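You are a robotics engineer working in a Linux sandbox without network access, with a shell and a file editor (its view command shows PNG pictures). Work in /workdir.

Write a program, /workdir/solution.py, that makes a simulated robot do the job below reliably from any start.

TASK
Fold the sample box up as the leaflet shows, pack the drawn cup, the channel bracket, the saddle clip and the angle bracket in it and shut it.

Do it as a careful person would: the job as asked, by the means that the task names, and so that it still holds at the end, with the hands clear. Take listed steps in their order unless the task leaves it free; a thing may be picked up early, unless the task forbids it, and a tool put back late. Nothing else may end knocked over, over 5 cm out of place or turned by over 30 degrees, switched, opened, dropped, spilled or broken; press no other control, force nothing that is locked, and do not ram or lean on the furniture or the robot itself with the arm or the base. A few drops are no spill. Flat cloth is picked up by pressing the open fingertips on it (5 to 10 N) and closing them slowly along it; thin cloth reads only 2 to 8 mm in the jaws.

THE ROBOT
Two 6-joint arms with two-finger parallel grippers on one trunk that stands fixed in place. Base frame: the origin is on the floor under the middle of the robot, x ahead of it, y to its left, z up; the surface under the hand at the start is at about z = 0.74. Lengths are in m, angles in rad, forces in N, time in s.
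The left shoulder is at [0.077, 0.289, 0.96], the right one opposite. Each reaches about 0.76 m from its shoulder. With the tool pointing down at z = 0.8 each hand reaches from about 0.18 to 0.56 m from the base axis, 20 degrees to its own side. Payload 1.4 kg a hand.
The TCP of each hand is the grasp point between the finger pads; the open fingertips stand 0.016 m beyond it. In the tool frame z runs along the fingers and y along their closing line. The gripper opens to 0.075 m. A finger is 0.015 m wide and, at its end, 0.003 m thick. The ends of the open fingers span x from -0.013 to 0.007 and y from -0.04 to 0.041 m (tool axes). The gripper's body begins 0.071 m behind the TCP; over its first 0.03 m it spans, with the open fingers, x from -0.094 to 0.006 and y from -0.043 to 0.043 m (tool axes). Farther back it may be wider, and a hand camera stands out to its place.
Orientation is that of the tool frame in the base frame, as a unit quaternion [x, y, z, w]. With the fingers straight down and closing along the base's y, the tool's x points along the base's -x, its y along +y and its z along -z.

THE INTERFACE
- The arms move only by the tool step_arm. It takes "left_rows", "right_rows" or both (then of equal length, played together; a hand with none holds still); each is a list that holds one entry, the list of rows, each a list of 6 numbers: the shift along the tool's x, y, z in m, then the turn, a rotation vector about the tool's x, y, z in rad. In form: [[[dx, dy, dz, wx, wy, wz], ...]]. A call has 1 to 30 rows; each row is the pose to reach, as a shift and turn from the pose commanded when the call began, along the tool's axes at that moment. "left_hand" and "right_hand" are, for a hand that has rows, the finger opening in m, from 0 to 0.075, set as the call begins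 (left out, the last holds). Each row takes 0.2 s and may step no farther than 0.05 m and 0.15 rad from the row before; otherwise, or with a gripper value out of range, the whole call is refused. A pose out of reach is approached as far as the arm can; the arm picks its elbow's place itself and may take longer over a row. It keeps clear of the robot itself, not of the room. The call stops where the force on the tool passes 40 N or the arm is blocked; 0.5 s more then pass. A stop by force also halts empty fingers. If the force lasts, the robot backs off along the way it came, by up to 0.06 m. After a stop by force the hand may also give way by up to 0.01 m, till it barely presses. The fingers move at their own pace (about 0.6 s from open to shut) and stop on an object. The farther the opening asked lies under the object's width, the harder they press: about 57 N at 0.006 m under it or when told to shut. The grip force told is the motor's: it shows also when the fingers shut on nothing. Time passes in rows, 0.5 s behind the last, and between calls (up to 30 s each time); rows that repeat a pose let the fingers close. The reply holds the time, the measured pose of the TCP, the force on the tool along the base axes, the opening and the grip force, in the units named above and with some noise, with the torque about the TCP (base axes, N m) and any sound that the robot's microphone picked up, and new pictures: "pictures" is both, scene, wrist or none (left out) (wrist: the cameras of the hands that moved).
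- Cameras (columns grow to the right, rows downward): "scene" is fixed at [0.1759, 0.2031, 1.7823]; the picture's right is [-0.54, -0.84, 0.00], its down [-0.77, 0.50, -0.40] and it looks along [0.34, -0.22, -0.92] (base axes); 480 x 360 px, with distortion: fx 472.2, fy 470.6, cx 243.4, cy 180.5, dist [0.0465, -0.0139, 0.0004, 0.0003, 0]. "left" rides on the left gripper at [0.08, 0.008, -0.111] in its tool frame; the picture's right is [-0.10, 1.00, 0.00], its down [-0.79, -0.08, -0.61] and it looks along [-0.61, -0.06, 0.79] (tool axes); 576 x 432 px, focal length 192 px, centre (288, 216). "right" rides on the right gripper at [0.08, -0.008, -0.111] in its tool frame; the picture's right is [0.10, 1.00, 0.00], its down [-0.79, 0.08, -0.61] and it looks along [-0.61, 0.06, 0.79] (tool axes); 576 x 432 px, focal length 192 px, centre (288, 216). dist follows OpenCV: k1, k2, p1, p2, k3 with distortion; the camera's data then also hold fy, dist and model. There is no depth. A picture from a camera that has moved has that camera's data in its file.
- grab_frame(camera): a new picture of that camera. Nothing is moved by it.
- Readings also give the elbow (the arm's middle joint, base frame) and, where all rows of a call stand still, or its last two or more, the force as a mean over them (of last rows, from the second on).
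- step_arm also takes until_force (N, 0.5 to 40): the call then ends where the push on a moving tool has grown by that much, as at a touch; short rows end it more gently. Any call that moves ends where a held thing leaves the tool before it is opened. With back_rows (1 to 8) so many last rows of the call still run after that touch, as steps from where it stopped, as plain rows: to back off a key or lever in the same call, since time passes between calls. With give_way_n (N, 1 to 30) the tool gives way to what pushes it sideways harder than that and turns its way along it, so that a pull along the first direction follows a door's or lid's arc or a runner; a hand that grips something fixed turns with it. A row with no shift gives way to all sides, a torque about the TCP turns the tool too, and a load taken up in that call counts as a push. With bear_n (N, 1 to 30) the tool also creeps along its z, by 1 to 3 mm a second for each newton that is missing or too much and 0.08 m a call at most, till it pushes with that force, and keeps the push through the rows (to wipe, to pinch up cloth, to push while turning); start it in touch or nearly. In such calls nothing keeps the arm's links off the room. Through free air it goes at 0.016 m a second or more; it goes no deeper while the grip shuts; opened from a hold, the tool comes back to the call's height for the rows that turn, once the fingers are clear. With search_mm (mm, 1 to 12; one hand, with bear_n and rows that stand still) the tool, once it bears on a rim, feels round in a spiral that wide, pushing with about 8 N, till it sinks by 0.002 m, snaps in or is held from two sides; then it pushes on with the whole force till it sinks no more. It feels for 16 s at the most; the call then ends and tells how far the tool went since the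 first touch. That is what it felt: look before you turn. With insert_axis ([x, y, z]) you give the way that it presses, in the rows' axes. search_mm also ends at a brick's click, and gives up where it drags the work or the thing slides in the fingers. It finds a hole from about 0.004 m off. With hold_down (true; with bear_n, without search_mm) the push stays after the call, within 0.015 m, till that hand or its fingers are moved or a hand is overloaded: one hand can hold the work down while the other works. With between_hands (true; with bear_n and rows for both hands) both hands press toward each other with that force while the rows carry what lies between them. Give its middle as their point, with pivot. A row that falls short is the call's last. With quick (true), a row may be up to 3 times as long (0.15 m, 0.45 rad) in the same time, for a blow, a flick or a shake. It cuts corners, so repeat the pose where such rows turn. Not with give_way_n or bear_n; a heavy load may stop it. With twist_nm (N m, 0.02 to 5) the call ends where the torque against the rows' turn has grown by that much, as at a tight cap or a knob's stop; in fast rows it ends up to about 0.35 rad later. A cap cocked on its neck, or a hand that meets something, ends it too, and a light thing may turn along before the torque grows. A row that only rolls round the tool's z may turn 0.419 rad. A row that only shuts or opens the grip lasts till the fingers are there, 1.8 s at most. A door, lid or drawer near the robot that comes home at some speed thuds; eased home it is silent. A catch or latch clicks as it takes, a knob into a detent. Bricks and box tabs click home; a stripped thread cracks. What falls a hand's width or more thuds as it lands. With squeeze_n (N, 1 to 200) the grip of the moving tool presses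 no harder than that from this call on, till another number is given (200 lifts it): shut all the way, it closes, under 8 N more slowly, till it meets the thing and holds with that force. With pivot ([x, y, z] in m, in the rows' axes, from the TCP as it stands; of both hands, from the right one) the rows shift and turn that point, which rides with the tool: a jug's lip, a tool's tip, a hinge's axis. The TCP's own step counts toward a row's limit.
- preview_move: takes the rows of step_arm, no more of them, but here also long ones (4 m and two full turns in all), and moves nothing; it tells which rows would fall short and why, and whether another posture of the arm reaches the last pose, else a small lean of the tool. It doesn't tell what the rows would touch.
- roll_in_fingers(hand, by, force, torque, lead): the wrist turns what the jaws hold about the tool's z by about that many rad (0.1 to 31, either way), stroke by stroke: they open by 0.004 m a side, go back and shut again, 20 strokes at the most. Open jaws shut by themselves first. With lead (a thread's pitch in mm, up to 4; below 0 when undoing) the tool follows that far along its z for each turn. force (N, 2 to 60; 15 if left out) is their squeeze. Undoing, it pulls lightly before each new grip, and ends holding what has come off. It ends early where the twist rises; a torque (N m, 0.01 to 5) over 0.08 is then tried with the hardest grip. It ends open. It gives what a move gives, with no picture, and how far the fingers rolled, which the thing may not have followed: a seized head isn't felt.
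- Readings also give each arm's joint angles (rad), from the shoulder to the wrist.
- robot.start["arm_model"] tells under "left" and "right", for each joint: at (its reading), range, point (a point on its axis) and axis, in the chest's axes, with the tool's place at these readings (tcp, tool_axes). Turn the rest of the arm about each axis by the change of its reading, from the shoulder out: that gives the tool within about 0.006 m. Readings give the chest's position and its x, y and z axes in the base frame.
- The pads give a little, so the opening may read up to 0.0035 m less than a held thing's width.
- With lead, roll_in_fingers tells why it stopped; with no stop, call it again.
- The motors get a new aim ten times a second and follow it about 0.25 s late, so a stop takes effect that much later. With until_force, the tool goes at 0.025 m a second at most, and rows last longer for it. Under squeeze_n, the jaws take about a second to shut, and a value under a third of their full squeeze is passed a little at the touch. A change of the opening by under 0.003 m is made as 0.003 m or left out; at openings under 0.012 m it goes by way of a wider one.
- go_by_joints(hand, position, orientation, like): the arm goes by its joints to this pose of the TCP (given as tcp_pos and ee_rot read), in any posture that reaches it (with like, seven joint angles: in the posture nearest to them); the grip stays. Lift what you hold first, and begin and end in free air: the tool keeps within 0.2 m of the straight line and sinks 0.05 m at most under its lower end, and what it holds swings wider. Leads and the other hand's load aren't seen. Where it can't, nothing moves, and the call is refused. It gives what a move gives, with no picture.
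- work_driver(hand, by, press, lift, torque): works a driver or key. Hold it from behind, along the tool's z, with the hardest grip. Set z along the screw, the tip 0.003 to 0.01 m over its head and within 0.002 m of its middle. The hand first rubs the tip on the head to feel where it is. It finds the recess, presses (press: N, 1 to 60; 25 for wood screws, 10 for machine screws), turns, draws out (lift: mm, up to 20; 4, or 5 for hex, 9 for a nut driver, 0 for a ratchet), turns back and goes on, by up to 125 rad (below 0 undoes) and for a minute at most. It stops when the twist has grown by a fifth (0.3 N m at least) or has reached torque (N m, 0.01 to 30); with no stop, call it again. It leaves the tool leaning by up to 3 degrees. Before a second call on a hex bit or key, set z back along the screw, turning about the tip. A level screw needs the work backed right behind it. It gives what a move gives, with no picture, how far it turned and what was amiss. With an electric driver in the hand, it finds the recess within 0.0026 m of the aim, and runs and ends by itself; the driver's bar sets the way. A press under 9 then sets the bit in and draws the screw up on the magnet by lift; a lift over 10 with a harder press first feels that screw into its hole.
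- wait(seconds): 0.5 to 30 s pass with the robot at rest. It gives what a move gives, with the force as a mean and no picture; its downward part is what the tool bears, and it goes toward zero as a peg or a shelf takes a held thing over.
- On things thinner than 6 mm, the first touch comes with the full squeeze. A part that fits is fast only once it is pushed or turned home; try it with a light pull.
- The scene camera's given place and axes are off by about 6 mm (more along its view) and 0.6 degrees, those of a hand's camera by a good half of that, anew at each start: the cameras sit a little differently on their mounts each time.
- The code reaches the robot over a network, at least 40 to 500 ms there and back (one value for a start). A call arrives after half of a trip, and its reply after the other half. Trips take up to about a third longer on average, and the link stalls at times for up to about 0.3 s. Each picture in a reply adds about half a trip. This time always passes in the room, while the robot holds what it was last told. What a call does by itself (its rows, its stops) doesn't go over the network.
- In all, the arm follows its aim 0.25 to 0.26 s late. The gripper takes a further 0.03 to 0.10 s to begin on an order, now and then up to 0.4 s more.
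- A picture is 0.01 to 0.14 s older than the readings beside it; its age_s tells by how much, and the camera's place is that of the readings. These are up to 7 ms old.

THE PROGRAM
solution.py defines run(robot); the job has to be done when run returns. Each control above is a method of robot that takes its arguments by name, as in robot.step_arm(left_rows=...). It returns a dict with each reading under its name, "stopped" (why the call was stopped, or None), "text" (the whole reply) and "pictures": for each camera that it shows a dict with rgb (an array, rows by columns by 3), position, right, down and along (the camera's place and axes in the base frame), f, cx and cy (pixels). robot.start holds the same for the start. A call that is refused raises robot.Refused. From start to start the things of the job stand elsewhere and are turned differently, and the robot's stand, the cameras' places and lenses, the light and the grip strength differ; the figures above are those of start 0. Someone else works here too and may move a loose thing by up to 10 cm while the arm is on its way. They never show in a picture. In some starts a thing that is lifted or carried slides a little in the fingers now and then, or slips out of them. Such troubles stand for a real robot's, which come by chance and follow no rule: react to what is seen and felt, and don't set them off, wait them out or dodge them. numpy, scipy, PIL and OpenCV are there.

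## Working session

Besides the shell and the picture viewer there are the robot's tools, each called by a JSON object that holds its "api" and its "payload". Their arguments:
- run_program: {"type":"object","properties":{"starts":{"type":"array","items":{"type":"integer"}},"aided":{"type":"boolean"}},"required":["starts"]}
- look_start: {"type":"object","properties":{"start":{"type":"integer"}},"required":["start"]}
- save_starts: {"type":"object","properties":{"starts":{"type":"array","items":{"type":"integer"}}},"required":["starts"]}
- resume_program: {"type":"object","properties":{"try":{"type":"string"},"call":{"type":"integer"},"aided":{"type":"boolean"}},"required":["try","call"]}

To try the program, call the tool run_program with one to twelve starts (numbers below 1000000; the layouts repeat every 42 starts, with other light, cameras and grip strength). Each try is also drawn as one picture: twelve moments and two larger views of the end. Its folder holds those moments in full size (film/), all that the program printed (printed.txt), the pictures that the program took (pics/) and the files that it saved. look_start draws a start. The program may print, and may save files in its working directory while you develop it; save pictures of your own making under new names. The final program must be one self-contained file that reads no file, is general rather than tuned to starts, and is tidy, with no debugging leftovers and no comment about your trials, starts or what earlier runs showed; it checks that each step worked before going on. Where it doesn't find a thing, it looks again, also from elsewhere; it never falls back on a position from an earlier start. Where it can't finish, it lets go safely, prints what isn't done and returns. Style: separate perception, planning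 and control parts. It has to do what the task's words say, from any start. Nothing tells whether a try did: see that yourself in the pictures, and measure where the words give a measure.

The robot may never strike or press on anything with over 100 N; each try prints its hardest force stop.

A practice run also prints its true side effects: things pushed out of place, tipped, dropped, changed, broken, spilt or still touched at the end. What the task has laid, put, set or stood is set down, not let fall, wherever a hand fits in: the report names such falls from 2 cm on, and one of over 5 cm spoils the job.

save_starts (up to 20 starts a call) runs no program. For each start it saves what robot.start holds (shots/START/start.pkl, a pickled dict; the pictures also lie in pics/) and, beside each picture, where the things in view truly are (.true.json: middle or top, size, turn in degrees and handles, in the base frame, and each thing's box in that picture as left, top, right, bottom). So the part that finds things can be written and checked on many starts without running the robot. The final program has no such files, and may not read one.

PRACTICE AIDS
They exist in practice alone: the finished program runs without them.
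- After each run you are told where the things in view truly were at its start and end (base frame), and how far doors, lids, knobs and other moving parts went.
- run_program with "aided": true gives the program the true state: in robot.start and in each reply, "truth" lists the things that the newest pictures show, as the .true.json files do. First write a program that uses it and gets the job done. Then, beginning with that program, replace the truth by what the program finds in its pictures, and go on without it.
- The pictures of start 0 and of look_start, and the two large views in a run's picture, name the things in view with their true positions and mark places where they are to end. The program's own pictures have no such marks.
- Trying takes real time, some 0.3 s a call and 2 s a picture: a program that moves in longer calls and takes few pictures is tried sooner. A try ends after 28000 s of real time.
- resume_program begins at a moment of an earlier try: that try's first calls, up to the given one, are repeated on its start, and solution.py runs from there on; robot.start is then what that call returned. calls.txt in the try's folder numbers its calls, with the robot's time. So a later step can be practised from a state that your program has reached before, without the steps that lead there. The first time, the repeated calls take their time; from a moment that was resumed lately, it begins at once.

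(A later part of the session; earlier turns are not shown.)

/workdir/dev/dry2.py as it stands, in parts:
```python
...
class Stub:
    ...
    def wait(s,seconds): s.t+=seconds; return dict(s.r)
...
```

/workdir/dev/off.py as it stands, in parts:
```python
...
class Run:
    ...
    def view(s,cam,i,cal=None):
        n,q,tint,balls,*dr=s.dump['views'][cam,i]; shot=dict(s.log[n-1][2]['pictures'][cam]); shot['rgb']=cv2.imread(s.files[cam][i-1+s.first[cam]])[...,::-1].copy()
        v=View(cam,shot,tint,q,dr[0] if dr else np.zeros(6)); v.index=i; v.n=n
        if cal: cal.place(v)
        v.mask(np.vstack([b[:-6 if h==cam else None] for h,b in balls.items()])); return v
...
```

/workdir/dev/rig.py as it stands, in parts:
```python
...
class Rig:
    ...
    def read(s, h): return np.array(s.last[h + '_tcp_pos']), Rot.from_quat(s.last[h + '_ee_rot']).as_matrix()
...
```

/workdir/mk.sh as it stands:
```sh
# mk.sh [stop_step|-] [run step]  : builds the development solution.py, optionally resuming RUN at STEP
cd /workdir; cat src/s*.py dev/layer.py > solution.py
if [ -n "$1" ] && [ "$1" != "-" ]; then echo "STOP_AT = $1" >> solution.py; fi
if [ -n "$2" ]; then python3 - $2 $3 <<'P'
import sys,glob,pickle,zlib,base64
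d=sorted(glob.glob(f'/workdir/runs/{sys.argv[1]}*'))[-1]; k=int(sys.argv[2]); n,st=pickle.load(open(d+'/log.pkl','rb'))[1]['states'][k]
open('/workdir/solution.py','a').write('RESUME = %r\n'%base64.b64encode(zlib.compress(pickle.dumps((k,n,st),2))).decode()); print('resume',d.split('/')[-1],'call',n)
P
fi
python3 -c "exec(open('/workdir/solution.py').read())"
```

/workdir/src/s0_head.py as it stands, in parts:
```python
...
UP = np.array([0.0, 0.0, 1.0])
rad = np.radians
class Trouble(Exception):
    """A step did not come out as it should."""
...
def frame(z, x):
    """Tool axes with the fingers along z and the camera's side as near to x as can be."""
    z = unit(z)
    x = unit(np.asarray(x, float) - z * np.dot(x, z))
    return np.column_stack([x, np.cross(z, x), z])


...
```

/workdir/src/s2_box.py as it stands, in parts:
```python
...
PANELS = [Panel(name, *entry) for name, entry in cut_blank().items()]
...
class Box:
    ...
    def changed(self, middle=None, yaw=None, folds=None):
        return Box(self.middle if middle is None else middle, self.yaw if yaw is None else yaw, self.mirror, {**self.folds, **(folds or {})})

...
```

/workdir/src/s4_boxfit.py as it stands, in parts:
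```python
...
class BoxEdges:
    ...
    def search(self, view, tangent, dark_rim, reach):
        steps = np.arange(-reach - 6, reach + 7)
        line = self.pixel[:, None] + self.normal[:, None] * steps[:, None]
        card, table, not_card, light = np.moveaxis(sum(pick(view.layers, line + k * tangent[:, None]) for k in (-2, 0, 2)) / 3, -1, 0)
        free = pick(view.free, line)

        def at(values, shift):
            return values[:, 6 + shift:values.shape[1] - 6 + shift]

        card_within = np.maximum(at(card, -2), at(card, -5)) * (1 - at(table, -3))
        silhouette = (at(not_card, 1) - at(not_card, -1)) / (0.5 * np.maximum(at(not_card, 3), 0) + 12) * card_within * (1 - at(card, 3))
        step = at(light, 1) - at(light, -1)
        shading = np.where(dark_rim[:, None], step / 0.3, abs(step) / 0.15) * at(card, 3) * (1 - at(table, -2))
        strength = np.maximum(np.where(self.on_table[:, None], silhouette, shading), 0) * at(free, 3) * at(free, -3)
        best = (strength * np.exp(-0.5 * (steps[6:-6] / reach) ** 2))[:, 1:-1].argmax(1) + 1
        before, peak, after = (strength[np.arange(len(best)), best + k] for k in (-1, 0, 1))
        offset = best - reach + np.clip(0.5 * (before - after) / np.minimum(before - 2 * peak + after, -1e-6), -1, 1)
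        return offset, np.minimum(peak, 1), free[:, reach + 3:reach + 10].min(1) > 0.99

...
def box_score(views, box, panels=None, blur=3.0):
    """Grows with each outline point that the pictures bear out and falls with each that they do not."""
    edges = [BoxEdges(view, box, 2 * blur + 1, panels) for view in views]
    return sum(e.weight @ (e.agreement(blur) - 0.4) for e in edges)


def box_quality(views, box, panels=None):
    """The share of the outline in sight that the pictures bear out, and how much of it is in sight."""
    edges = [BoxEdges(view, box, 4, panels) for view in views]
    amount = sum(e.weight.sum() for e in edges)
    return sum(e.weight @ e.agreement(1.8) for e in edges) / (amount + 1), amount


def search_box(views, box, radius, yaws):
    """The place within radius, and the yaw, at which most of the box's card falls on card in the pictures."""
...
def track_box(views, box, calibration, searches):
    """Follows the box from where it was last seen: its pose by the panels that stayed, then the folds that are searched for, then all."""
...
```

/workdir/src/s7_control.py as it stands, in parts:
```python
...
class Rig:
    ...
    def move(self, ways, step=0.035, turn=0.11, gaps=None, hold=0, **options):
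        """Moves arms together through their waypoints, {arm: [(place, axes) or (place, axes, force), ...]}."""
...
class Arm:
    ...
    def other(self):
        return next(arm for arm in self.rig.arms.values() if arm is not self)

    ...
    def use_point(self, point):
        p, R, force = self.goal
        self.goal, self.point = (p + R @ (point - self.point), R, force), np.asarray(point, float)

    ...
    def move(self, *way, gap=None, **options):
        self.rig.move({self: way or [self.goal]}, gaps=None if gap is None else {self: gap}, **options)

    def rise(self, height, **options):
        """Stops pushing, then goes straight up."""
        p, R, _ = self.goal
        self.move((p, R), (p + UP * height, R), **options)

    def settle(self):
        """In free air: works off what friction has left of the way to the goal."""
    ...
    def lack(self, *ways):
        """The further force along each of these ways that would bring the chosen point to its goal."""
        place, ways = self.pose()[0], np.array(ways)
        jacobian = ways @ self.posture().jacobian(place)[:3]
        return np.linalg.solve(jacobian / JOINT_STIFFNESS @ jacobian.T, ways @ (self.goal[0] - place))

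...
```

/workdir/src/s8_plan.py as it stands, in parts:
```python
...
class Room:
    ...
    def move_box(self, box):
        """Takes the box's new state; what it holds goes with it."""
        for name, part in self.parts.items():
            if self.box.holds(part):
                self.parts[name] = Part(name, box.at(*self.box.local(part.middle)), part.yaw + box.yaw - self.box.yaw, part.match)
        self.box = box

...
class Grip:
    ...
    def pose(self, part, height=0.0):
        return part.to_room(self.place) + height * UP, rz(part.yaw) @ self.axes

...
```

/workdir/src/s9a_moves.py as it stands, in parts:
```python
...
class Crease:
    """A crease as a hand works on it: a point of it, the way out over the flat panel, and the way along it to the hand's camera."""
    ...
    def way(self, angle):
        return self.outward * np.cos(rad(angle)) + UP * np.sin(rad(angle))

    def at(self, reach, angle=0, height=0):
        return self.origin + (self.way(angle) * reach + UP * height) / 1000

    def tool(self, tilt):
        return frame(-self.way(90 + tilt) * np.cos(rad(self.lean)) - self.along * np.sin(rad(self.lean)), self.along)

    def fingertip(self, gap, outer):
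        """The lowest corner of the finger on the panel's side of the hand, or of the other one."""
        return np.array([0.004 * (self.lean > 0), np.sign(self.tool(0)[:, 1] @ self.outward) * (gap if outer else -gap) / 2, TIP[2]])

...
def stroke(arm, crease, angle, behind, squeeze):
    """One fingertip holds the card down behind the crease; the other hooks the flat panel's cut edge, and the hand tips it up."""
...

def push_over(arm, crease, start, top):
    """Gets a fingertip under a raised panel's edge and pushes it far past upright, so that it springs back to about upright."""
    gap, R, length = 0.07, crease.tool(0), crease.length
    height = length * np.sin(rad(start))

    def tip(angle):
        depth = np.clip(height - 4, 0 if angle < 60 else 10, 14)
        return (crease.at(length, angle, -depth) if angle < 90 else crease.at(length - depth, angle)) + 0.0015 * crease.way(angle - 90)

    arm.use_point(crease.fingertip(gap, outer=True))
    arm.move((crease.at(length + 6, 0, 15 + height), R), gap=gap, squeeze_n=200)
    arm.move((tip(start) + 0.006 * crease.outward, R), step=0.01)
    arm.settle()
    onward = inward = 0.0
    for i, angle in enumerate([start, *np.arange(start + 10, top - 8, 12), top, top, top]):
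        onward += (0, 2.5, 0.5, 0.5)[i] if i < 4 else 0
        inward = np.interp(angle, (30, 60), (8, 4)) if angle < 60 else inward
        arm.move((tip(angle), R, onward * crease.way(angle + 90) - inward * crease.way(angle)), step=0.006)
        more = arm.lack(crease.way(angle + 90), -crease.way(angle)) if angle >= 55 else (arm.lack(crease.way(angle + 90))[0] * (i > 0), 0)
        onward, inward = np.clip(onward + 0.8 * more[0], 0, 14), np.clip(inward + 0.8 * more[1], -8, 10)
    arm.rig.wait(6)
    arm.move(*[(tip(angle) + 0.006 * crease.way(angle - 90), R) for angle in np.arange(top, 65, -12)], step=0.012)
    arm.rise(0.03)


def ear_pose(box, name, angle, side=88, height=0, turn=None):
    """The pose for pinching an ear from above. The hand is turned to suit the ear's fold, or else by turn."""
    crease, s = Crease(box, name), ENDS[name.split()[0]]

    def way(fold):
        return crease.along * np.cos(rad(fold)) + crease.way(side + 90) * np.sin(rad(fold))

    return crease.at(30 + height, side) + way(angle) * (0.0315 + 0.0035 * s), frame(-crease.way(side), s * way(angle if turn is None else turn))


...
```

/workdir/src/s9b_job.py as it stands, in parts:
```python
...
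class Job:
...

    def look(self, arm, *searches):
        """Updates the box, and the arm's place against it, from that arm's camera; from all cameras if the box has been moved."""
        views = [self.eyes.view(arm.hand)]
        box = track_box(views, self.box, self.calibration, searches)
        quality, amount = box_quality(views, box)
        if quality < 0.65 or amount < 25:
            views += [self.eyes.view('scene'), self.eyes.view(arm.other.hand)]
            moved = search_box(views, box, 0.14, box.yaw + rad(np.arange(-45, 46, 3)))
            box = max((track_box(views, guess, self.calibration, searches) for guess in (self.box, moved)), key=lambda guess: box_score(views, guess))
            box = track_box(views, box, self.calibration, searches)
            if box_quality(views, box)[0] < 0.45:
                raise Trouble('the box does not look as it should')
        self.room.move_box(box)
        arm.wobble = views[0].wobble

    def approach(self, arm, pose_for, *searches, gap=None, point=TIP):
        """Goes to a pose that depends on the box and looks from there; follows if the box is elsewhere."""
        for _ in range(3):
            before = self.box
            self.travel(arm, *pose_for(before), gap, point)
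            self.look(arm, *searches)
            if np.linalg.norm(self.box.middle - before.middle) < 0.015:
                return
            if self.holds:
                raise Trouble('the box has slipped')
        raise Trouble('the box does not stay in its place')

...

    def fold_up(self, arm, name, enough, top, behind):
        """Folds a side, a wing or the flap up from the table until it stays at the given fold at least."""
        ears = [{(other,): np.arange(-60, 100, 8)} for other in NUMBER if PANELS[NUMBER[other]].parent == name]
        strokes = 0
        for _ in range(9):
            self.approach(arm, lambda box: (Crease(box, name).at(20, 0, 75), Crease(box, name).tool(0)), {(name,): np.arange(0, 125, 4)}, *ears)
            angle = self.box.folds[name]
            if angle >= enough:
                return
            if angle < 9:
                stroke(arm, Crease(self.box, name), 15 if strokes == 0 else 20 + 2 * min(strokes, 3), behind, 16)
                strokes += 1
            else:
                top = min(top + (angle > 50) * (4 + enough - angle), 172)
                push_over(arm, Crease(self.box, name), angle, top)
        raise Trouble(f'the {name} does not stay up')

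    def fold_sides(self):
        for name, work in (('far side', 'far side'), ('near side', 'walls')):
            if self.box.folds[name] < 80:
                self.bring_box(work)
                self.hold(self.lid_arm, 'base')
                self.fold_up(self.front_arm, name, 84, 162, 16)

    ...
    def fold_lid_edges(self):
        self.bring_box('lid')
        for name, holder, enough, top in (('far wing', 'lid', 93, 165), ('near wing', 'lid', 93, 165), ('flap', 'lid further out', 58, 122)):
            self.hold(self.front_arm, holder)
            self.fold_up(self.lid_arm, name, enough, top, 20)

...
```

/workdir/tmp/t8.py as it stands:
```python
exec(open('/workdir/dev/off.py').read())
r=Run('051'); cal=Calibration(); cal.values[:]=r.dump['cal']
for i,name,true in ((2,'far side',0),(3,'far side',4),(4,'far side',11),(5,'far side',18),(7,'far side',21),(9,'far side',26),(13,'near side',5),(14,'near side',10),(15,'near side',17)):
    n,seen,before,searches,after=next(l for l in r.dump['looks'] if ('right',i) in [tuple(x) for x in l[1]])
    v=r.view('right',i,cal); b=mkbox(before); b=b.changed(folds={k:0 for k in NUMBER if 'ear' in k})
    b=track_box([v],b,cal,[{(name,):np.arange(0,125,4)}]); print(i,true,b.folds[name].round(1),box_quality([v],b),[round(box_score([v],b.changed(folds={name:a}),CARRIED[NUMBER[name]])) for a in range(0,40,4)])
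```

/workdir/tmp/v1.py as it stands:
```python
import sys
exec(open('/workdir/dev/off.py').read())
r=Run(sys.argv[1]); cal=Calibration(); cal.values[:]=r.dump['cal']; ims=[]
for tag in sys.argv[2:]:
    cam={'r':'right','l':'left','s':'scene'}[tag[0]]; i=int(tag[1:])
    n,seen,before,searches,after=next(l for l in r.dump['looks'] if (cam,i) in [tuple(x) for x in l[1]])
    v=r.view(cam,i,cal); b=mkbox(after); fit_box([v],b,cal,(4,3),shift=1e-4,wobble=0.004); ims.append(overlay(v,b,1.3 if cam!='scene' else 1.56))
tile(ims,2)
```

```bash
cd /workdir; python3 - <<'P'
p='src/s9a_moves.py'; s=open(p).read()
a=s.index('def push_over('); b=s.index('def ear_pose(')
s=s[:a]+'''def push_over(arm, crease, start, top):
    """Gets a fingertip under a raised panel's edge and pushes it far past upright, so that it springs back to about upright."""
    gap, R, length = 0.07, crease.tool(0), crease.length
    height = length * np.sin(rad(start))

    def tip(angle):
        depth = np.clip(height - 4, 0 if angle < 60 else 10, 12)
        return (crease.at(length, angle, -depth) if angle < 90 else crease.at(length - depth, angle)) + 0.0015 * crease.way(angle - 90)

    arm.use_point(crease.fingertip(gap, outer=True))
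    arm.move((crease.at(length + 6, 0, 15 + height), R), gap=gap, squeeze_n=200)
    arm.move((tip(start) + 0.006 * crease.outward, R), step=0.01)
    arm.settle()
    onward = 0.0
    for i, angle in enumerate([start, *np.arange(start + 10, 76, 12)]):
        onward += 2.5 * (i == 1)
        arm.move((tip(angle), R, onward * crease.way(angle + 90) - np.interp(angle, (20, 70), (7, 2)) * crease.way(angle)), step=0.006)
        onward = np.clip(onward + 0.8 * arm.lack(crease.way(angle + 90))[0] * (i > 0), 0, 8)
    onward, inward, before, radius = max(onward, 3), 2.0, None, length - 10
    for _ in range(16):
        now, reach = crease.polar(arm.pose()[0])
        if now > top - 3:
            break
        if before is not None:
            onward = np.clip(onward + np.interp(now - before, (3, 9, 17), (1.8, 0.6, -0.6)), 0, 15)
        inward, before = np.clip(inward + 0.3 * (reach - radius), -5, 5), now
        arm.move((crease.at(radius, min(now + 14, top + 3)), R, onward * crease.way(now + 97) - inward * crease.way(now)), step=0.006)
    arm.rig.wait(5)
    arm.move(*[(tip(angle) + 0.006 * crease.way(angle - 90), R) for angle in np.arange(top, 65, -12)], step=0.012)
    arm.rise(0.03)


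'''+s[b:]
s=s.replace('''    def tool(self, tilt):
        return frame(-self.way(90 + tilt)''','''    def polar(self, place):
        """The angle and the reach of a place, as at() takes them."""
        out, up = (place - self.origin) @ self.outward, (place - self.origin) @ UP
        return 90 - np.degrees(np.arctan2(out, up)), 1000 * np.hypot(out, up)

    def tool(self, tilt):
        return frame(-self.way(90 + tilt)''')
open(p,'w').write(s)

p='src/s9b_job.py'; s=open(p).read()
a=s.index('    def fold_up('); b=s.index('    def fold_sides(')
s=s[:a]+'''    def expect(self, folds):
        self.room.box = self.box.changed(folds=folds)

    def fold_up(self, arm, name, enough, top, behind):
        """Folds a side, a wing or the flap up from the table until it stays at about the given fold at least."""
        ears = [{(panel.name,): np.arange(-60, 100, 8)} for panel in PANELS if panel.parent == name]
        strokes = pushes = 0
        for _ in range(10):
            low = self.box.folds[name] < 40
            self.approach(arm, lambda box: (Crease(box, name).at(-30 if low else 20, 0, 75), Crease(box, name).tool(0)),
                          {(name,): np.arange(0, 45 if low else 125, 4)}, *([] if low else ears))
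            angle = self.box.folds[name]
            if angle >= enough - 3 * max(pushes - 1, 0):
                return
            if angle < 9 or (strokes == 1 and angle < 13):
                self.expect({name: 12})
                stroke(arm, Crease(self.box, name), 24 if strokes else 16, behind, 16)
                strokes += 1
            elif low or angle > 40:
                top = min(top + (angle > 50) * (4 + enough - angle), 170)
                self.expect({name: enough + 5})
                push_over(arm, Crease(self.box, name), angle, top)
                pushes += 1
        raise Trouble(f'the {name} does not stay up')

'''+s[b:]
s=s.replace("self.fold_up(self.front_arm, name, 84, 162, 16)","self.fold_up(self.front_arm, name, 83, 155, 16)")
s=s.replace("(('far wing', 'lid', 93, 165), ('near wing', 'lid', 93, 165), ('flap', 'lid further out', 58, 122))","(('far wing', 'lid', 93, 166), ('near wing', 'lid', 93, 166), ('flap', 'lid further out', 58, 113))")
import re
s=re.sub(r"self\.room\.box = self\.box\.changed\(folds=(\{'.*\})\)",r"self.expect(\1)",s)
a=s.index('    def look('); b=s.index('    def approach(')
s=s[:a]+'''    def look(self, arm, *searches):
        """Updates the box, and the arm's place against it, from that arm's camera; searches for it if it has been moved."""
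        views = [self.eyes.view(arm.hand)]
        box = track_box(views, self.box, self.calibration, searches)
        quality, amount = box_quality(views, box)
        if quality < 0.6 or amount < 25:
            views += [self.eyes.view(camera) for camera in ('scene', arm.other.hand) if camera not in self.holds]
            moved = search_box(views, box, 0.14, box.yaw + rad(np.arange(-45, 46, 3)))
            box = max((track_box(views, guess, self.calibration, searches) for guess in (self.box, moved)), key=lambda guess: box_score(views, guess))
            box = track_box(views, box, self.calibration, searches)
            if max(box_quality(seen, box)[0] for seen in (views, views[:1])) < 0.45:
                raise Trouble('the box does not look as it should')
        self.room.move_box(box)
        arm.wobble = views[0].wobble

'''+s[b:]
open(p,'w').write(s)

p='src/s4_boxfit.py'; s=open(p).read()
s=s.replace("        return offset, np.minimum(peak, 1), free[:, reach + 3:reach + 10].min(1) > 0.99",
"        lit = (light[:, reach + 9:reach + 12].max(1) > np.log(36)) | ~self.on_table\n        return offset, np.minimum(peak, 1), (free[:, reach + 3:reach + 10].min(1) > 0.99) & lit")
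open(p,'w').write(s)
P
python3 tmp/t8.py; grep -n "expect" src/s9b_job.py | cut -c1-150; sh mk.sh - 049 2
```

```text
2 0 -4.8 (np.float64(0.8440829715284707), np.float64(71.44259063923127)) [21, 21, 21, 20, 19, 17, 13, 6, -1, -6]
3 4 3.8 (np.float64(0.848265434989875), np.float64(81.94172636622179)) [26, 27, 26, 26, 23, 20, 15, 8, 0, -6]
4 11 13.7 (np.float64(0.8603304819071631), np.float64(80.5522519288127)) [24, 25, 25, 26, 25, 23, 18, 10, 2, -5]
5 18 21.0 (np.float64(0.8239085406530767), np.float64(61.491650202991345)) [11, 11, 11, 13, 15, 16, 16, 11, 4, -2]
7 21 23.4 (np.float64(0.8563559552885274), np.float64(77.34327293311114)) [15, 15, 15, 17, 21, 23, 25, 21, 12, 2]
9 26 28.4 (np.float64(0.828141195750798), np.float64(71.04779428250467)) [2, 2, 2, 3, 6, 10, 16, 19, 16, 7]
13 5 9.7 (np.float64(0.8456246604520872), np.float64(90.7025161161412)) [15, 17, 18, 18, 18, 17, 15, 11, 7, 1]
14 10 12.4 (np.float64(0.8349169516513549), np.float64(88.07366072377987)) [15, 17, 17, 17, 17, 17, 15, 12, 7, 0]
15 17 19.1 (np.float64(0.8546518793814881), np.float64(87.27344887541605)) [14, 16, 16, 17, 18, 18, 18, 15, 10, 2]
291:    def expect(self, folds):
306:                self.expect({name: 12})
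311:                self.expect({name: enough + 5})
347:                self.expect({'front': 90, 'rim': 90, 'inner': 90})
385:            self.expect({'back': 25, 'lid': 8})
402:        self.expect({'back': 88, 'lid': 46})
405:        self.expect({'back': 90, 'lid': 55})
411:        self.expect({'back': 90, 'lid': 90, 'flap': 88, 'near wing': 92, 'far wing': 92})
resume 049_start40 call 86
```

{"api": "resume_program", "payload": {"try": "049_start40", "call": 86, "aided": true}}

```text
start 40: the program ran to its end; ended at 1637 s after 744 calls; force stops 0; side effects: none; picture: runs/052_start40/film.png
truly, at the start (base frame, m): sample box middle [0.407, -0.031, 0.741], turned -6.0 degrees; drawn cup middle [0.383, -0.358, 0.749], turned 87.0 degrees; sample box inside top [0.407, -0.029, 0.743], turned -6.0 degrees; channel bracket middle [0.32, -0.323, 0.749], turned 113.0 degrees; saddle clip middle [0.374, 0.359, 0.749], turned -81.0 degrees; angle bracket middle [0.492, 0.403, 0.749], turned 139.0 degrees; sample box left front ear middle [0.284, -0.126, 0.741], turned to -0.0 degrees (shut 90.0, open 0.0); sample box front wall middle [0.395, -0.137, 0.741], turned to -0.0 degrees (shut 90.0, open 0.0); sample box left side middle [0.295, -0.019, 0.741], turned to 0.0 degrees (shut 90.0, open 0.0); sample box wall top middle [0.392, -0.166, 0.741], turned to -0.0 degrees (shut 90.0, open 0.0); sample box inner wall middle [0.389, -0.194, 0.741], turned to -0.0 degrees (shut 90.0, open 0.0); sample box left back ear middle [0.307, 0.087, 0.741], turned to 0.0 degrees (shut 90.0, open 0.0); sample box left lid wing middle [0.328, 0.191, 0.741], turned to 0.0 degrees (shut 90.0, open 0.0); sample box right front ear middle [0.507,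 -0.149, 0.741], turned to -0.0 degrees (shut 90.0, open 0.0); sample box back wall middle [0.418, 0.076, 0.741], turned to -0.0 degrees (shut 90.0, open 0.0); sample box right side middle [0.518, -0.042, 0.741], turned to 0.0 degrees (shut 90.0, open 0.0)
truly, at the end (base frame, m): sample box middle [0.379, -0.055, 0.741], turned 0.0 degrees; drawn cup middle [0.449, -0.422, 0.749], turned 88.0 degrees; sample box inside top [0.379, -0.054, 0.743], turned 0.0 degrees; channel bracket middle [0.349, -0.459, 0.749], turned 111.0 degrees; saddle clip middle [0.374, 0.359, 0.749], turned -81.0 degrees; angle bracket middle [0.492, 0.403, 0.749], turned 139.0 degrees; sample box lid flap middle [0.381, 0.251, 0.742], turned to 0.0 degrees (shut 90.0, open 0.0); sample box inner wall middle [0.378, -0.22, 0.743], turned to -0.7 degrees (shut 90.0, open 0.0); sample box wall top middle [0.378, -0.192, 0.742], turned to 3.2 degrees (shut 90.0, open 0.0); sample box left lid wing middle [0.279, 0.158, 0.742], turned to 0.0 degrees (shut 90.0, open 0.0); sample box left front ear middle [0.317, -0.135, 0.771], turned to 86.6 degrees (shut 90.0, open 0.0); sample box front wall middle [0.378, -0.163, 0.742], turned to 0.0 degrees (shut 90.0, open 0.0); sample box lid middle [0.38, 0.154, 0.741], turned to -0.0 degrees (shut 90.0, open 0.0); sample box right front ear middle [0.436, -0.142, 0.766], turned to 74.2 degrees (shut 90.0, open 0.0); sample box right lid wing middle [0.482, 0.156, 0.742], turned to 0.1 degrees (shut 90.0, open 0.0); sample box left side middle [0.288, -0.055, 0.767], turned to 80.9 degrees (shut 90.0, open 0.0)
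truly, parts that move: sample box left front ear turns from 90 (shut) to 0 (open) degrees: -0 at the start, -60.6 to 149.5 on the way, 86.6 at the end; sample box front wall turns from 90 (shut) to 0 (open) degrees: -0 at the start, -0.2 to 0.2 on the way, 0 at the end; sample box left side turns from 90 (shut) to 0 (open) degrees: 0 at the start, 0 to 155.7 on the way, 80.9 at the end; sample box wall top turns from 90 (shut) to 0 (open) degrees: -0 at the start, -0.1 to 16.5 on the way, 3.2 at the end; sample box inner wall turns from 90 (shut) to 0 (open) degrees: -0 at the start, -1.4 to 13.4 on the way, -0.7 at the end; sample box left back ear turns from 90 (shut) to 0 (open) degrees: 0 at the start, -60.5 to 0.2 on the way, -27.5 at the end; sample box left lid wing turns from 90 (shut) to 0 (open) degrees: 0 at the start, 0 to 0.2 on the way, 0 at the end; sample box right front ear turns from 90 (shut) to 0 (open) degrees: -0 at the start, -75.5 to 127.5 on the way, 74.2 at the end
Trying to fold up the sides: stopped in row 20 (right hand): the arm was blocked; the commanded pose is now the measured one
Trying to turn in the front ears: the near front ear does not stay in
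Trying to roll and lock the front wall: the front wall does not lock
Trying to roll and lock the front wall: the front wall does not lock
Trying to roll and lock the front wall: the front wall does not lock
Trying to roll and lock the front wall: stopped in row 13 (left hand): the arm was blocked; the commanded pose is now the measured one
Not done: roll and lock the front wall, turn in the back ears, fold the wings and the flap, raise the back wall, pack the parts, shut the lid.
```

```bash
cd /workdir; cut -c1-140 runs/052_start40/notes.txt | head -90
```

```text
[86 t145] === 2 fold up the sides
[88 t153] drag
[92 t160] look r1 q0.84:105 at 382,-54,-0 err 2,-2,0 w1
[95 t166] look l1 q0.92:70 at 381,-53,0 err 0,-2,0 w3
[104 t180] look r2 q0.83:94 at 379,-52,0 err -2,-0,1 w2 fs=-3(0)
[104 t180] stroke 16 16 16
[114 t202] look r3 q0.83:76 at 379,-52,0 err -2,0,0 w2 fs=2(6)
[114 t202] stroke 24 16 16
[125 t226] look r4 q0.81:75 at 379,-52,0 err -2,0,0 w2 fs=9(13)
[125 t226] stroke 24 16 16
[133 t245]    > stopped in row 20 (right hand): the arm was blocked; the commanded pose is now the measured one
[133 t245] PRINT Trying to fold up the sides: stopped in row 20 (right hand): the arm was blocked; the commanded pose is now the measured on
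[133 t245] let_go
[144 t268] look l2 q0.94:73 at 383,-51,0 err -0,-0,-0 w4 fs=16(19)
[153 t282] look r5 q0.81:83 at 382,-51,1 err -2,0,0 w2 fs=10(19)
[153 t282] push_over 10 155
[179 t314] look r6 q0.82:108 at 381,-51,1 err -2,-0,0 w1 fs=93(94) ffe=-39(-41) fbe=-41(-41)
[181 t317] look r7 q0.88:93 at 381,-51,0 err -2,-0,-0 w2 ns=0(0)
[181 t317] stroke 16 16 16
[187 t324]    > right hand out of reach, approached as far as the arm can: row 9 (row 9: the arm would meet the robot's body; short by 0.008
[193 t340] look r8 q0.88:93 at 381,-50,1 err -3,1,0 w2 ns=6(6)
[193 t340] stroke 24 16 16
[199 t347]    > right hand out of reach, approached as far as the arm can: row 10 (row 10: the arm would meet the robot's body; short by 0.0
[205 t364] look r9 q0.88:95 at 381,-51,0 err -2,1,-0 w2 ns=15(15)
[205 t364] push_over 15 155
[237 t401] look r10 q0.87:141 at 382,-50,0 err -1,2,-0 w1 ns=90(91) nfe=-28(-29) nbe=-28(-29)
[237 t401] === 3 turn in the front ears
[240 t409] look r11 q0.92:133 at 388,-55,1 err 4,-3,0 w0 ns=88(91) nfe=-29(-29)
[240 t409] turn_ear near front ear
[251 t432] look r12 q0.86:132 at 388,-54,1 err 3,-3,0 w1 ns=85(88) nfe=-1(88)
[251 t432] turn_ear near front ear
[262 t456] look r13 q0.89:107 at 387,-55,1 err 2,-3,0 w1 ns=81(82) nfe=2(88)
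[262 t456] turn_ear near front ear
[273 t480] look r14 q0.90:109 at 386,-55,1 err 2,-3,0 w1 ns=81(80) nfe=6(88)
[273 t480] turn_ear near front ear
[282 t501] PRINT Trying to turn in the front ears: the near front ear does not stay in
[282 t501] let_go
[292 t522] look l3 q0.74:151 at 386,-54,1 err 1,-3,0 w1 nfe=3(88)
[300 t535] look r15 q0.84:111 at 386,-53,0 err 2,-2,-0 w2 ns=81(80) nfe=88(88)
[303 t541] look r16 q0.84:141 at 383,-53,1 err -1,-1,0 w1 fs=96(94) ffe=-41(-40)
[303 t541] turn_ear far front ear
[314 t566] look r17 q0.86:132 at 382,-56,-9 err -1,-1,0 w1 fs=83(81) ffe=75(74) fbe=-40(-31)
[314 t566] === 4 roll and lock the front wall
[318 t576] look r18 q0.74:101 at 382,-54,-9 err -1,1,0 w1 fbe=-40(-31)
[318 t576] slide far side
[330 t590] look r19 q0.78:119 at 388,-50,-0 err -3,2,0 w1 fs=89(91) fbe=-40(-31)
[334 t601] look l4 q0.83:152 at 393,-54,0 err 1,-2,0 w2 fbe=-39(-31)
[339 t609] look r20 q0.87:118 at 393,-54,-0 err 1,-2,0 w0 fr=1(0) ri=0(-0) in=1(0) fs=93(91) fbe=-36(-31)
[339 t609] stroke 24 20 11
[350 t633] look r21 q0.87:129 at 393,-54,-0 err 1,-1,0 w2 fr=-0(-0) ri=1(1) in=1(-0)
[350 t633] stroke 24 20 11
[361 t657] look r22 q0.87:127 at 393,-54,-0 err 1,-1,0 w2 fr=-0(-0) ri=0(1) in=1(-0)
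[361 t657] stroke 24 20 11
[373 t682] look r23 q0.88:122 at 392,-55,0 err 1,-2,0 w2 fr=-0(-0) ri=0(1) in=1(-0)
[373 t682] stroke 24 20 11
[382 t705] look r24 q0.87:125 at 392,-55,0 err 1,-2,0 w2 fr=-1(-0) ri=1(1) in=1(-0) ffe=75(70)
[382 t705] stroke 24 20 11
[394 t730] look r25 q0.88:127 at 392,-55,0 err 0,-2,0 w2 fr=-1(-0) ri=0(1) in=1(-0)
[394 t730] stroke 24 20 11
[406 t755] look r26 q0.88:127 at 392,-55,0 err 1,-1,1 w2 fr=-1(-0) ri=1(1) in=1(-0) nfe=84(87)
[406 t755] stroke 24 20 11
[418 t780] look r27 q0.86:126 at 393,-55,0 err 1,-2,1 w2 fr=-0(-0) ri=1(1) in=1(0)
[418 t780] stroke 24 20 11
[430 t805] look r28 q0.88:123 at 392,-56,0 err 1,-2,1 w2 fr=-1(-0) ri=1(1) in=1(0)
[430 t805] stroke 24 20 11
[442 t831] look r29 q0.87:126 at 393,-56,0 err 1,-2,1 w2 fr=-0(-0) ri=1(1) in=1(0)
[442 t831] stroke 24 20 11
[454 t856] look r30 q0.88:123 at 393,-56,0 err 1,-1,1 w2 fr=-1(-0) ri=0(1) in=1(-0)
[454 t856] stroke 24 20 11
[466 t881] look r31 q0.89:121 at 392,-57,0 err 1,-2,1 w2 fr=-0(-0) ri=0(1) in=1(0)
[466 t881] stroke 24 20 11
[474 t903] PRINT Trying to roll and lock the front wall: the front wall does not lock
[474 t903] let_go
[485 t927] look r32 q0.80:124 at 389,-53,0 err -3,2,0 w1
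[485 t927] slide far side
[497 t940] look r33 q0.80:127 at 386,-50,0 err -2,2,1 w1 fs=88(90)
[501 t952] look l5 q0.83:152 at 390,-53,0 err 2,-2,1 w2 ffe=71(74)
[506 t960] look r34 q0.90:119 at 391,-54,-0 err 2,-2,0 w1 fr=1(0) ri=1(1) in=1(-0)
[506 t960] stroke 24 20 11
[518 t986] look r35 q0.89:127 at 390,-54,0 err 1,-2,1 w1 fr=-0(-0) ri=-0(1) in=0(-0) fs=94(92)
[518 t986] stroke 24 20 11
[530 t1011] look r36 q0.87:129 at 390,-54,0 err 2,-3,1 w1 fr=-0(-0) ri=-0(0) in=1(-0)
[530 t1011] stroke 24 20 11
[542 t1036] look r37 q0.88:129 at 390,-54,0 err 1,-1,1 w2 fr=-0(-0) ri=0(1) in=1(-0)
[542 t1036] stroke 24 20 11
[554 t1062] look r38 q0.88:129 at 390,-54,0 err 1,-2,1 w1 fr=-0(-0) ri=0(1) in=1(0)
[554 t1062] stroke 24 20 11
[565 t1086] look r39 q0.87:135 at 390,-54,0 err 2,-2,1 w2 fr=-1(-0) ri=0(1) in=1(-0)
[565 t1086] stroke 24 20 11
[577 t1112] look r40 q0.87:127 at 390,-55,0 err 1,-2,1 w2 fr=-0(-0) ri=0(1) in=1(-0)
```

```bash
cd /workdir; cat dev/e7.py; grep -n "def stroke" -A22 dev/ops.py; grep -n "def front_first\|def lift_front\|def front" dev/ops.py; python3 tmp/lg.py 052 r 158 178 "right side" "right front ear" | sed 's/\. */ /g; s/slack.*0 [0-9][0-9] //'; python3 tmp/v1.py 052 r12 r15 r16 r17
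```

```text
def body(robot):
    global V,G
    g=G=Rig(robot,OFF); b=Box(g); W,O=b.W,b.O; h='right'
    g.quiet=1;drag(g,b,np.array([0.385,-0.05,0.74]),0)
    if HOLD: hold(g,'left',W(*HOLD[0],3),O(*HOLD[1:]),30)
    for sx,n in ((1,'right side'),(-1,'left side')):
        g.label='side%d'%sx
        c=Crease(b,(sx*86.6,-55),(sx,0),(0,-1),51,lean=10)
        g.point(h,TIP); g.move({h:[(c.at(20,0,75),c.R(0))]})
        stroke(g,h,c,15,wait=2);stroke(g,h,c,24,wait=2)
        push_over(g,h,c,max(10,hinge(g,n,15)),top=164)
    for sx,n in ((-1,'left side'),(1,'right side')):
        g.label='ear%d'%sx
        ear(g,h,b,sx,-1,hinge(g,n,85),sx,phi0=12 if sx<0 else 0,now=hinge(g,n.replace('side','front ear')))
    g.label='front'
    c=Crease(b,(-12,-139.4),(0,-1),(-1,0),46.6)
    g.point(h,TIP); g.move({h:[(c.at(10,0,75),c.R(0))]})
    V=False;stroke(g,h,c,24,inner=-20,wait=2,squeeze=11);stroke(g,h,c,30,inner=-20,wait=2,squeeze=11)
    g.move({h:[(c.at(-20,0,50),c.R(0))]})
    c=Crease(b,(-5,-81.6),(0,-1),(-1,0),51); now=lambda a,b:(hinge(g,'front wall',a),hinge(g,'inner wall',b/2)+hinge(g,'wall top',b/2))
    lift_front(g,h,c,*now(0,8),[(35,35)])
    g.quiet=0;lift_front(g,h,c,*now(15,12),[(55,25),(88,22)],deep=0.032,rim=19)
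    roll_over(g,h,c,*now(55,55))
    if HOLD: unhold(g,'left')
    g.move({h:[g.goal[h]]},pictures='both')
HOLD=((-13,42),[0.27,-0.85,-1],[-1,0.13,0])
16:def stroke(g,h,c,a1,inner=-16,press=24,squeeze=16,wait=0):
17-    gap=min(0.075,(c.L-inner+7)/1000); N=-UP*press; a0=-2
18-    g.point(h,c.finger(gap,False))
19-    g.move({h:[(c.at(inner,0,25),c.R(a0))]},gaps={h:gap})
20-    g.move({h:[(c.at(inner,0,5),c.R(a0))]},step=0.008);g.settle(h)
21-    P=c.at(inner,0,1.5)
22-    g.move({h:[(P,c.R(a0)),(P,c.R(a0),N)]},step=0.008,hold=1)
23-    g.move({h:[(P,c.R(a0),N)]},gaps={h:0.02},squeeze_n=squeeze,hold=4)
24-    g.pt[h]=c.finger(gap-0.007 if DRY else g.last[h+'_finger_gap'],False); g.gap[h]=gap-0.007
25-    g.move({h:[(P,c.R(a1),N)]},turn=0.05,hold=int(wait*5),pictures='wrist' if V else None);V and g.show(h,f'a{a1}',c.b.B)
26-    g.move({h:[(P,c.R(a1)),(c.at(inner,0,8),c.R(a1))]},gaps={h:gap},hold=1,pictures='wrist');g.show(h,f'open',c.b.B); c.b.update()
27-def hold(g,h,P,R,N=25):
28-    g.point(h,[0.,0,0.016])
29-    g.move({h:[(P+UP*0.08,R)]},gaps={h:0.0},squeeze_n=200)
30-    g.move({h:[(P+UP*0.012,R)]})
31-    g.move({h:[(P,R),(P,R,-UP*N)]},step=0.008,hold=1)
32-def unhold(g,h,up=0.08):
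33-    P,R,_=g.goal[h]; g.move({h:[(P,R),(P+UP*up,R)]})
34-V=False
35-def push_over(g,h,c,th0,top=150,tilt=0,wait=6):
36-    gap=0.07; R=c.R(tilt); g.point(h,c.finger(gap,True))
37-    g.move({h:[(c.at(c.L+6,0,15+c.L*np.sin(rad(th0))),R)]},gaps={h:gap},squeeze_n=200)
38-    z0=2.5; hh=min(14,c.L*np.sin(rad(th0))-z0-1.5)
71:def lift_front(g,h,c,al0,be0,stages,wait=3,tilt=-10,deep=0.014,rim=None):
158 step 2 goal [130 -55 22 ] at [123 -58 17 ] F [-6 0 -1 ] ft [11 2 0 ] rot [-2 0 1 ] g70 apart 42  37 3 0 0
159 step 2 goal [124 -55 31 ] at [118 -58 23 ] F [-5 0 -1 ] ft [ 9 1 -1 ] rot [-2 0 1 ] g70 apart 44  46 6 0 0
160 step 2 goal [116 -55 38 ] at [112 -58 28 ] F [-4 0 -1 ] ft [ 8 0 -1 ] rot [-1 -0 0 ] g70 apart 47  56 5 0 0
161 step 2 goal [107 -55 38 ] at [105 -58 33 ] F [-4 0 -1 ] ft [6 0 0 ] rot [-1 0 1 ] g70 apart 47  65 4 0 0
162 step 2 goal [ 99 -55 41 ] at [ 95 -58 36 ] F [-3 -0 1 ] ft [ 6 -0 -2 ] rot [-1 0 0 ] g70 apart 49  77 6 0 0
163 step 2 goal [ 87 -55 42 ] at [ 89 -58 38 ] F [-2 -0 1 ] ft [ 7 1 -4 ] rot [-0 0 0 ] g70 apart 50  85 7 0 0
164 step 2 goal [ 79 -55 42 ] at [ 84 -57 41 ] F [-3 -0 2 ] ft [ 7 1 -2 ] rot [ 1 -0 0 ] g70 apart 52  91 4 0 0
165 step 1 goal [ 74 -55 41 ] at [ 76 -58 41 ] F [-4 -0 2 ] ft [ 7 1 -2 ] rot [0 0 0 ] g70 apart 51  102 9 0 0
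166 step 2 goal [ 67 -55 37 ] at [ 66 -57 37 ] F [-5 0 1 ] ft [7 1 0 ] rot [-0 1 0 ] g70 apart 50  116 5 0 0
167 step 2 goal [ 59 -55 31 ] at [ 57 -57 32 ] F [-5 -0 -0 ] ft [6 1 0 ] rot [-0 1 -0 ] g70 apart 47  134 2 -0 3
168 step 2 goal [ 52 -55 23 ] at [ 56 -58 31 ] F [-4 0 -1 ] ft [6 1 4 ] rot [1 0 0 ] g70 apart 47  136 5 -3 8
169 step 1 goal [ 51 -55 22 ] at [ 54 -57 30 ] F [-4 -0 -3 ] ft [6 0 8 ] rot [1 0 0 ] g70 apart 46  137 8 -5 5
170 step 1 goal [ 50 -55 20 ] at [ 53 -57 28 ] F [-5 0 -5 ] ft [ 6 -1 8 ] rot [1 0 0 ] g70 apart 45  139 9 -10 2
171 step 1 goal [ 49 -55 18 ] at [ 51 -58 26 ] F [-5 -0 -8 ] ft [ 5 -1 12 ] rot [1 1 0 ] g70 apart 44  142 6 -16 2
172 step 1 goal [ 49 -55 17 ] at [ 50 -58 24 ] F [ -5 0 -10 ] ft [ 4 -0 14 ] rot [1 1 0 ] g70 apart 44  144 7 -21 8
173 step 1 goal [ 49 -55 17 ] at [ 48 -58 22 ] F [ -5 0 -12 ] ft [ 2 -2 16 ] rot [0 1 0 ] g70 apart 43  147 4 -28 4
174 step 1 goal [ 49 -55 17 ] at [ 48 -59 21 ] F [ -4 -0 -14 ] ft [ 2 -1 18 ] rot [0 1 0 ] g70 apart 42  148 9 -34 6
175 wait 0 goal [ 49 -55 17 ] at [ 44 -59 15 ] F [ -4 -0 -14 ] ft [ 3 1 14 ] rot [-1 1 0 ] g70 apart 40  160 0 -75 5
176 step 12 goal [110 -55 37 ] at [110 -55 38 ] F [0 0 0 ] ft [-4 -2 1 ] rot [-0 -0 -0 ] g70 apart 47  94 0 -40 7
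177 step 2 goal [110 -55 67 ] at [109 -57 64 ] F [0 0 0 ] ft [ 0 0 -1 ] rot [-1 0 0 ] g70 apart 63  94 0 -40 7
178 step 5 goal [107 -55 76 ] at [105 -56 76 ] F [0 0 0 ] ft [-5 -1 0 ] rot [-0 0 -0 ] g70 apart 73  94 0 -40 7
```

View /workdir/tmp/a.png

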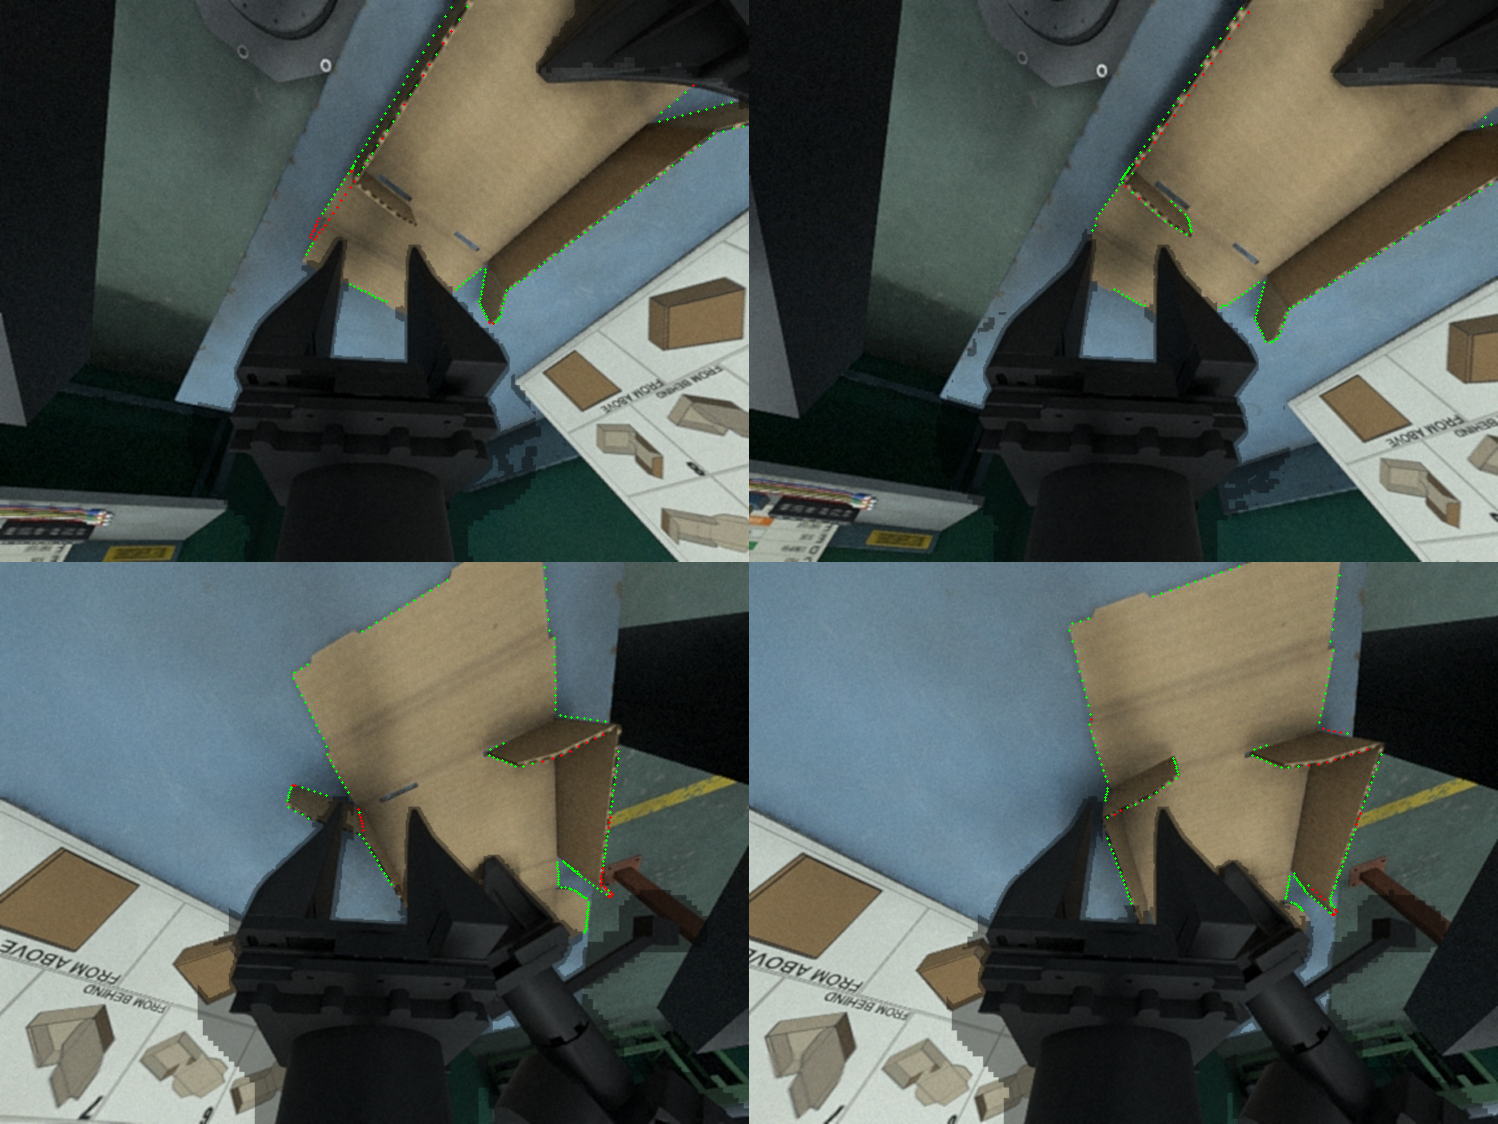

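```bash
cd /workdir; python3 tmp/lg.py 052 r 304 313 "right side" "right front ear" | sed 's/\. */ /g; s/slack.*0 [0-9][0-9] //'; grep -n "^def ear" -A20 dev/ops.py; sed -n 71,80p dev/ops.py; python3 tmp/lg.py 052 r 340 349 "wall top" "inner wall" | sed 's/\. */ /g; s/slack.*0 [0-9][0-9] //'; grep -l "crease\|front" runs/0[23]*/notes.txt | head
```

```text
304 step 5 goal [ 103 -105 68 ] at [  94 -109 57 ] F [0 0 0 ] ft [ 5 2 -1 ] rot [-2 1 -0 ] g40 apart 85  93 8 -40 5
305 step 3 goal [ 107 -105 34 ] at [  94 -109 22 ] F [0 0 0 ] ft [-2 -0 2 ] rot [-3 1 -0 ] g40 apart 77  93 4 -36 3
306 step 4 goal [  84 -113 31 ] at [  84 -114 16 ] F [0 0 0 ] ft [5 2 1 ] rot [-1 0 -0 ] g2 apart 79  95 5 -0 4
307 step 20 goal [ 70 -48 32 ] at [ 57 -68 21 ] F [0 0 0 ] ft [3 2 0 ] rot [  2 -2 -27 ] g2 apart 71  79 2 119 0
308 step 3 goal [ 70 -48 32 ] at [ 51 -71 22 ] F [0 0 0 ] ft [ 3 -3 -0 ] rot [  5 -3 -11 ] g3 apart 53  77 0 126 1
309 wait 0 goal [ 70 -48 32 ] at [ 50 -71 21 ] F [0 0 0 ] ft [ 2 -1 0 ] rot [  5 -3 -10 ] g3 apart 52  76 5 127 5
310 step 11 goal [ 53 -75 33 ] at [ 42 -90 25 ] F [0 0 0 ] ft [ 0 -5 -0 ] rot [2 4 2 ] g2 apart 108  72 7 88 0
311 step 2 goal [ 53 -75 33 ] at [ 40 -81 25 ] F [0 0 0 ] ft [-1 -2 1 ] rot [2 3 0 ] g24 apart 99  81 1 89 9
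312 step 2 goal [ 54 -75 78 ] at [ 46 -78 71 ] F [0 0 0 ] ft [-0 0 -1 ] rot [ 1 2 -0 ] g24 apart 110  81 1 74 8
313 step 15 goal [  65 -103 87 ] at [  56 -106 76 ] F [0 0 0 ] ft [ 4 0 -1 ] rot [-2 2 0 ] g40 apart 92  81 1 74 2
56:def ear(g,h,b,sx,sy,side,flip,top=150,wait=5,phi0=0,now=0):
57-    c=Crease(b,(sx*86.6,sy*78.2),(sx,0),(0,sy),51)
58-    def pose(phi,side=88,z=0,turn=None):
59-        d=lambda phi: c.a*np.cos(rad(phi))+c.dir(side+90)*np.sin(rad(phi))
60-        return c.at(30+z,side)+d(phi)*(0.035 if flip>0 else 0.028),frame(-c.dir(side),d(phi if turn is None else turn)*flip)
61-    g.point(h,TIP)
62-    g.move({h:[pose(now,side,40,phi0)]},gaps={h:0.04},squeeze_n=200)
63-    g.move({h:[pose(now,side,0,phi0)]},step=0.015)
64-    g.move({h:[pose(phi0,side)]},gaps={h:0.0},hold=3,pictures='wrist' if V else None);V and g.show(h,'pinch',b.B)
65-    g.move({h:[pose(p) for p in np.linspace(phi0,top,21)]},turn=0.14,pictures='wrist' if V else None);V and g.show(h,'round',b.B)
66-    dwell(g,wait)
67-    g.move({h:[pose(p) for p in np.linspace(top,95,8)]},turn=0.14)
68-    g.move({h:[pose(95)]},gaps={h:0.024},hold=1)
69-    g.move({h:[pose(95,88,45)]},pictures='wrist');g.show(h,'off',b.B); b.update()
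70-def chain(c,al,be,d): return c.at(51,al)+(6.8*c.dir(al+be/2)+d*c.dir(al+be)+1.5*c.dir(al+be-90))/1000
71-def lift_front(g,h,c,al0,be0,stages,wait=3,tilt=-10,deep=0.014,rim=None):
72-    gap=0.06; R=c.R(tilt); g.point(h,c.finger(gap,True)); u=c.dir(90+tilt)
73-    e0=chain(c,al0,be0,46.6); hh=min(deep,(e0[2]-0.7415)/u[2])
74-    def tip(al,be): return chain(c,al,be,46.6)-u*hh if al+be<90+tilt else chain(c,al,be,46.6-hh*1000)
75-    g.move({h:[(e0+c.e*0.012+UP*0.025,R)]},gaps={h:gap},squeeze_n=200)
76-    g.move({h:[(tip(al0,be0)+c.e*0.007,R)]},step=0.01);g.settle(h)
def lift_front(g,h,c,al0,be0,stages,wait=3,tilt=-10,deep=0.014,rim=None):
    gap=0.06; R=c.R(tilt); g.point(h,c.finger(gap,True)); u=c.dir(90+tilt)
    e0=chain(c,al0,be0,46.6); hh=min(deep,(e0[2]-0.7415)/u[2])
    def tip(al,be): return chain(c,al,be,46.6)-u*hh if al+be<90+tilt else chain(c,al,be,46.6-hh*1000)
    g.move({h:[(e0+c.e*0.012+UP*0.025,R)]},gaps={h:gap},squeeze_n=200)
    g.move({h:[(tip(al0,be0)+c.e*0.007,R)]},step=0.01);g.settle(h)
    t=0;n=0;way=[(al0,be0)]
    for a,b_ in stages:
        a0,b0=way[-1]; k=int(np.ceil(max(abs(a+b_-a0-b0),1)/16)); way+=[(a0+(a-a0)*i/k,b0+(b_-b0)*i/k) for i in range(1,k+1)]
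    for i,(al,be) in enumerate(way+way[-1:]):
340 step 2 goal [ -12 -119 33 ] at [ -15 -122 30 ] F [0 0 0 ] ft [2 1 0 ] rot [ 0 1 -0 ] g73 apart 159  -0 1 0 1
341 step 1 goal [ -12 -119 13 ] at [ -17 -122 10 ] F [0 0 0 ] ft [0 1 1 ] rot [ 0 1 -0 ] g73 apart 159  -0 1 0 1
342 step 1 goal [ -12 -119 13 ] at [ -15 -120 13 ] F [0 0 0 ] ft [ 2 -1 -2 ] rot [-0 1 0 ] g73 apart 157  -0 1 0 1
343 step 1 goal [ -12 -119 13 ] at [ -12 -119 13 ] F [0 0 0 ] ft [-2 -1 0 ] rot [-0 0 -0 ] g73 apart 156  -0 1 0 1
344 step 11 goal [ -12 -119 3 ] at [ -13 -122 -0 ] F [  0 0 -24 ] ft [ 1 -1 26 ] rot [ 1 -0 -0 ] g73 apart 158  0 8 0 1
345 step 5 goal [ -12 -119 3 ] at [ -13 -119 0 ] F [  0 0 -24 ] ft [ 1 1 28 ] rot [ 0 -0 0 ] g67 apart 159  0 8 0 0
346 step 20 goal [ -12 -119 3 ] at [ -11 -111 -7 ] F [  0 0 -24 ] ft [-0 2 21 ] rot [-1 0 2 ] g22 apart 101  0 9 -0 0
347 step 10 goal [ -12 -119 10 ] at [ -14 -127 9 ] F [0 0 0 ] ft [-0 -0 -2 ] rot [ 2 1 -0 ] g73 apart 111  1 1 -0 0
348 step 3 goal [ -12 -119 50 ] at [ -10 -123 49 ] F [0 0 0 ] ft [ 0 1 -1 ] rot [1 0 0 ] g73 apart 126  1 1 -0 0
349 step 7 goal [  -8 -134 75 ] at [  -9 -134 74 ] F [0 0 0 ] ft [ 3 1 -0 ] rot [-0 0 -0 ] g73 apart 142  1 1 -0 0grep: runs/0[23]*/notes.txt: No such file or directory
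```

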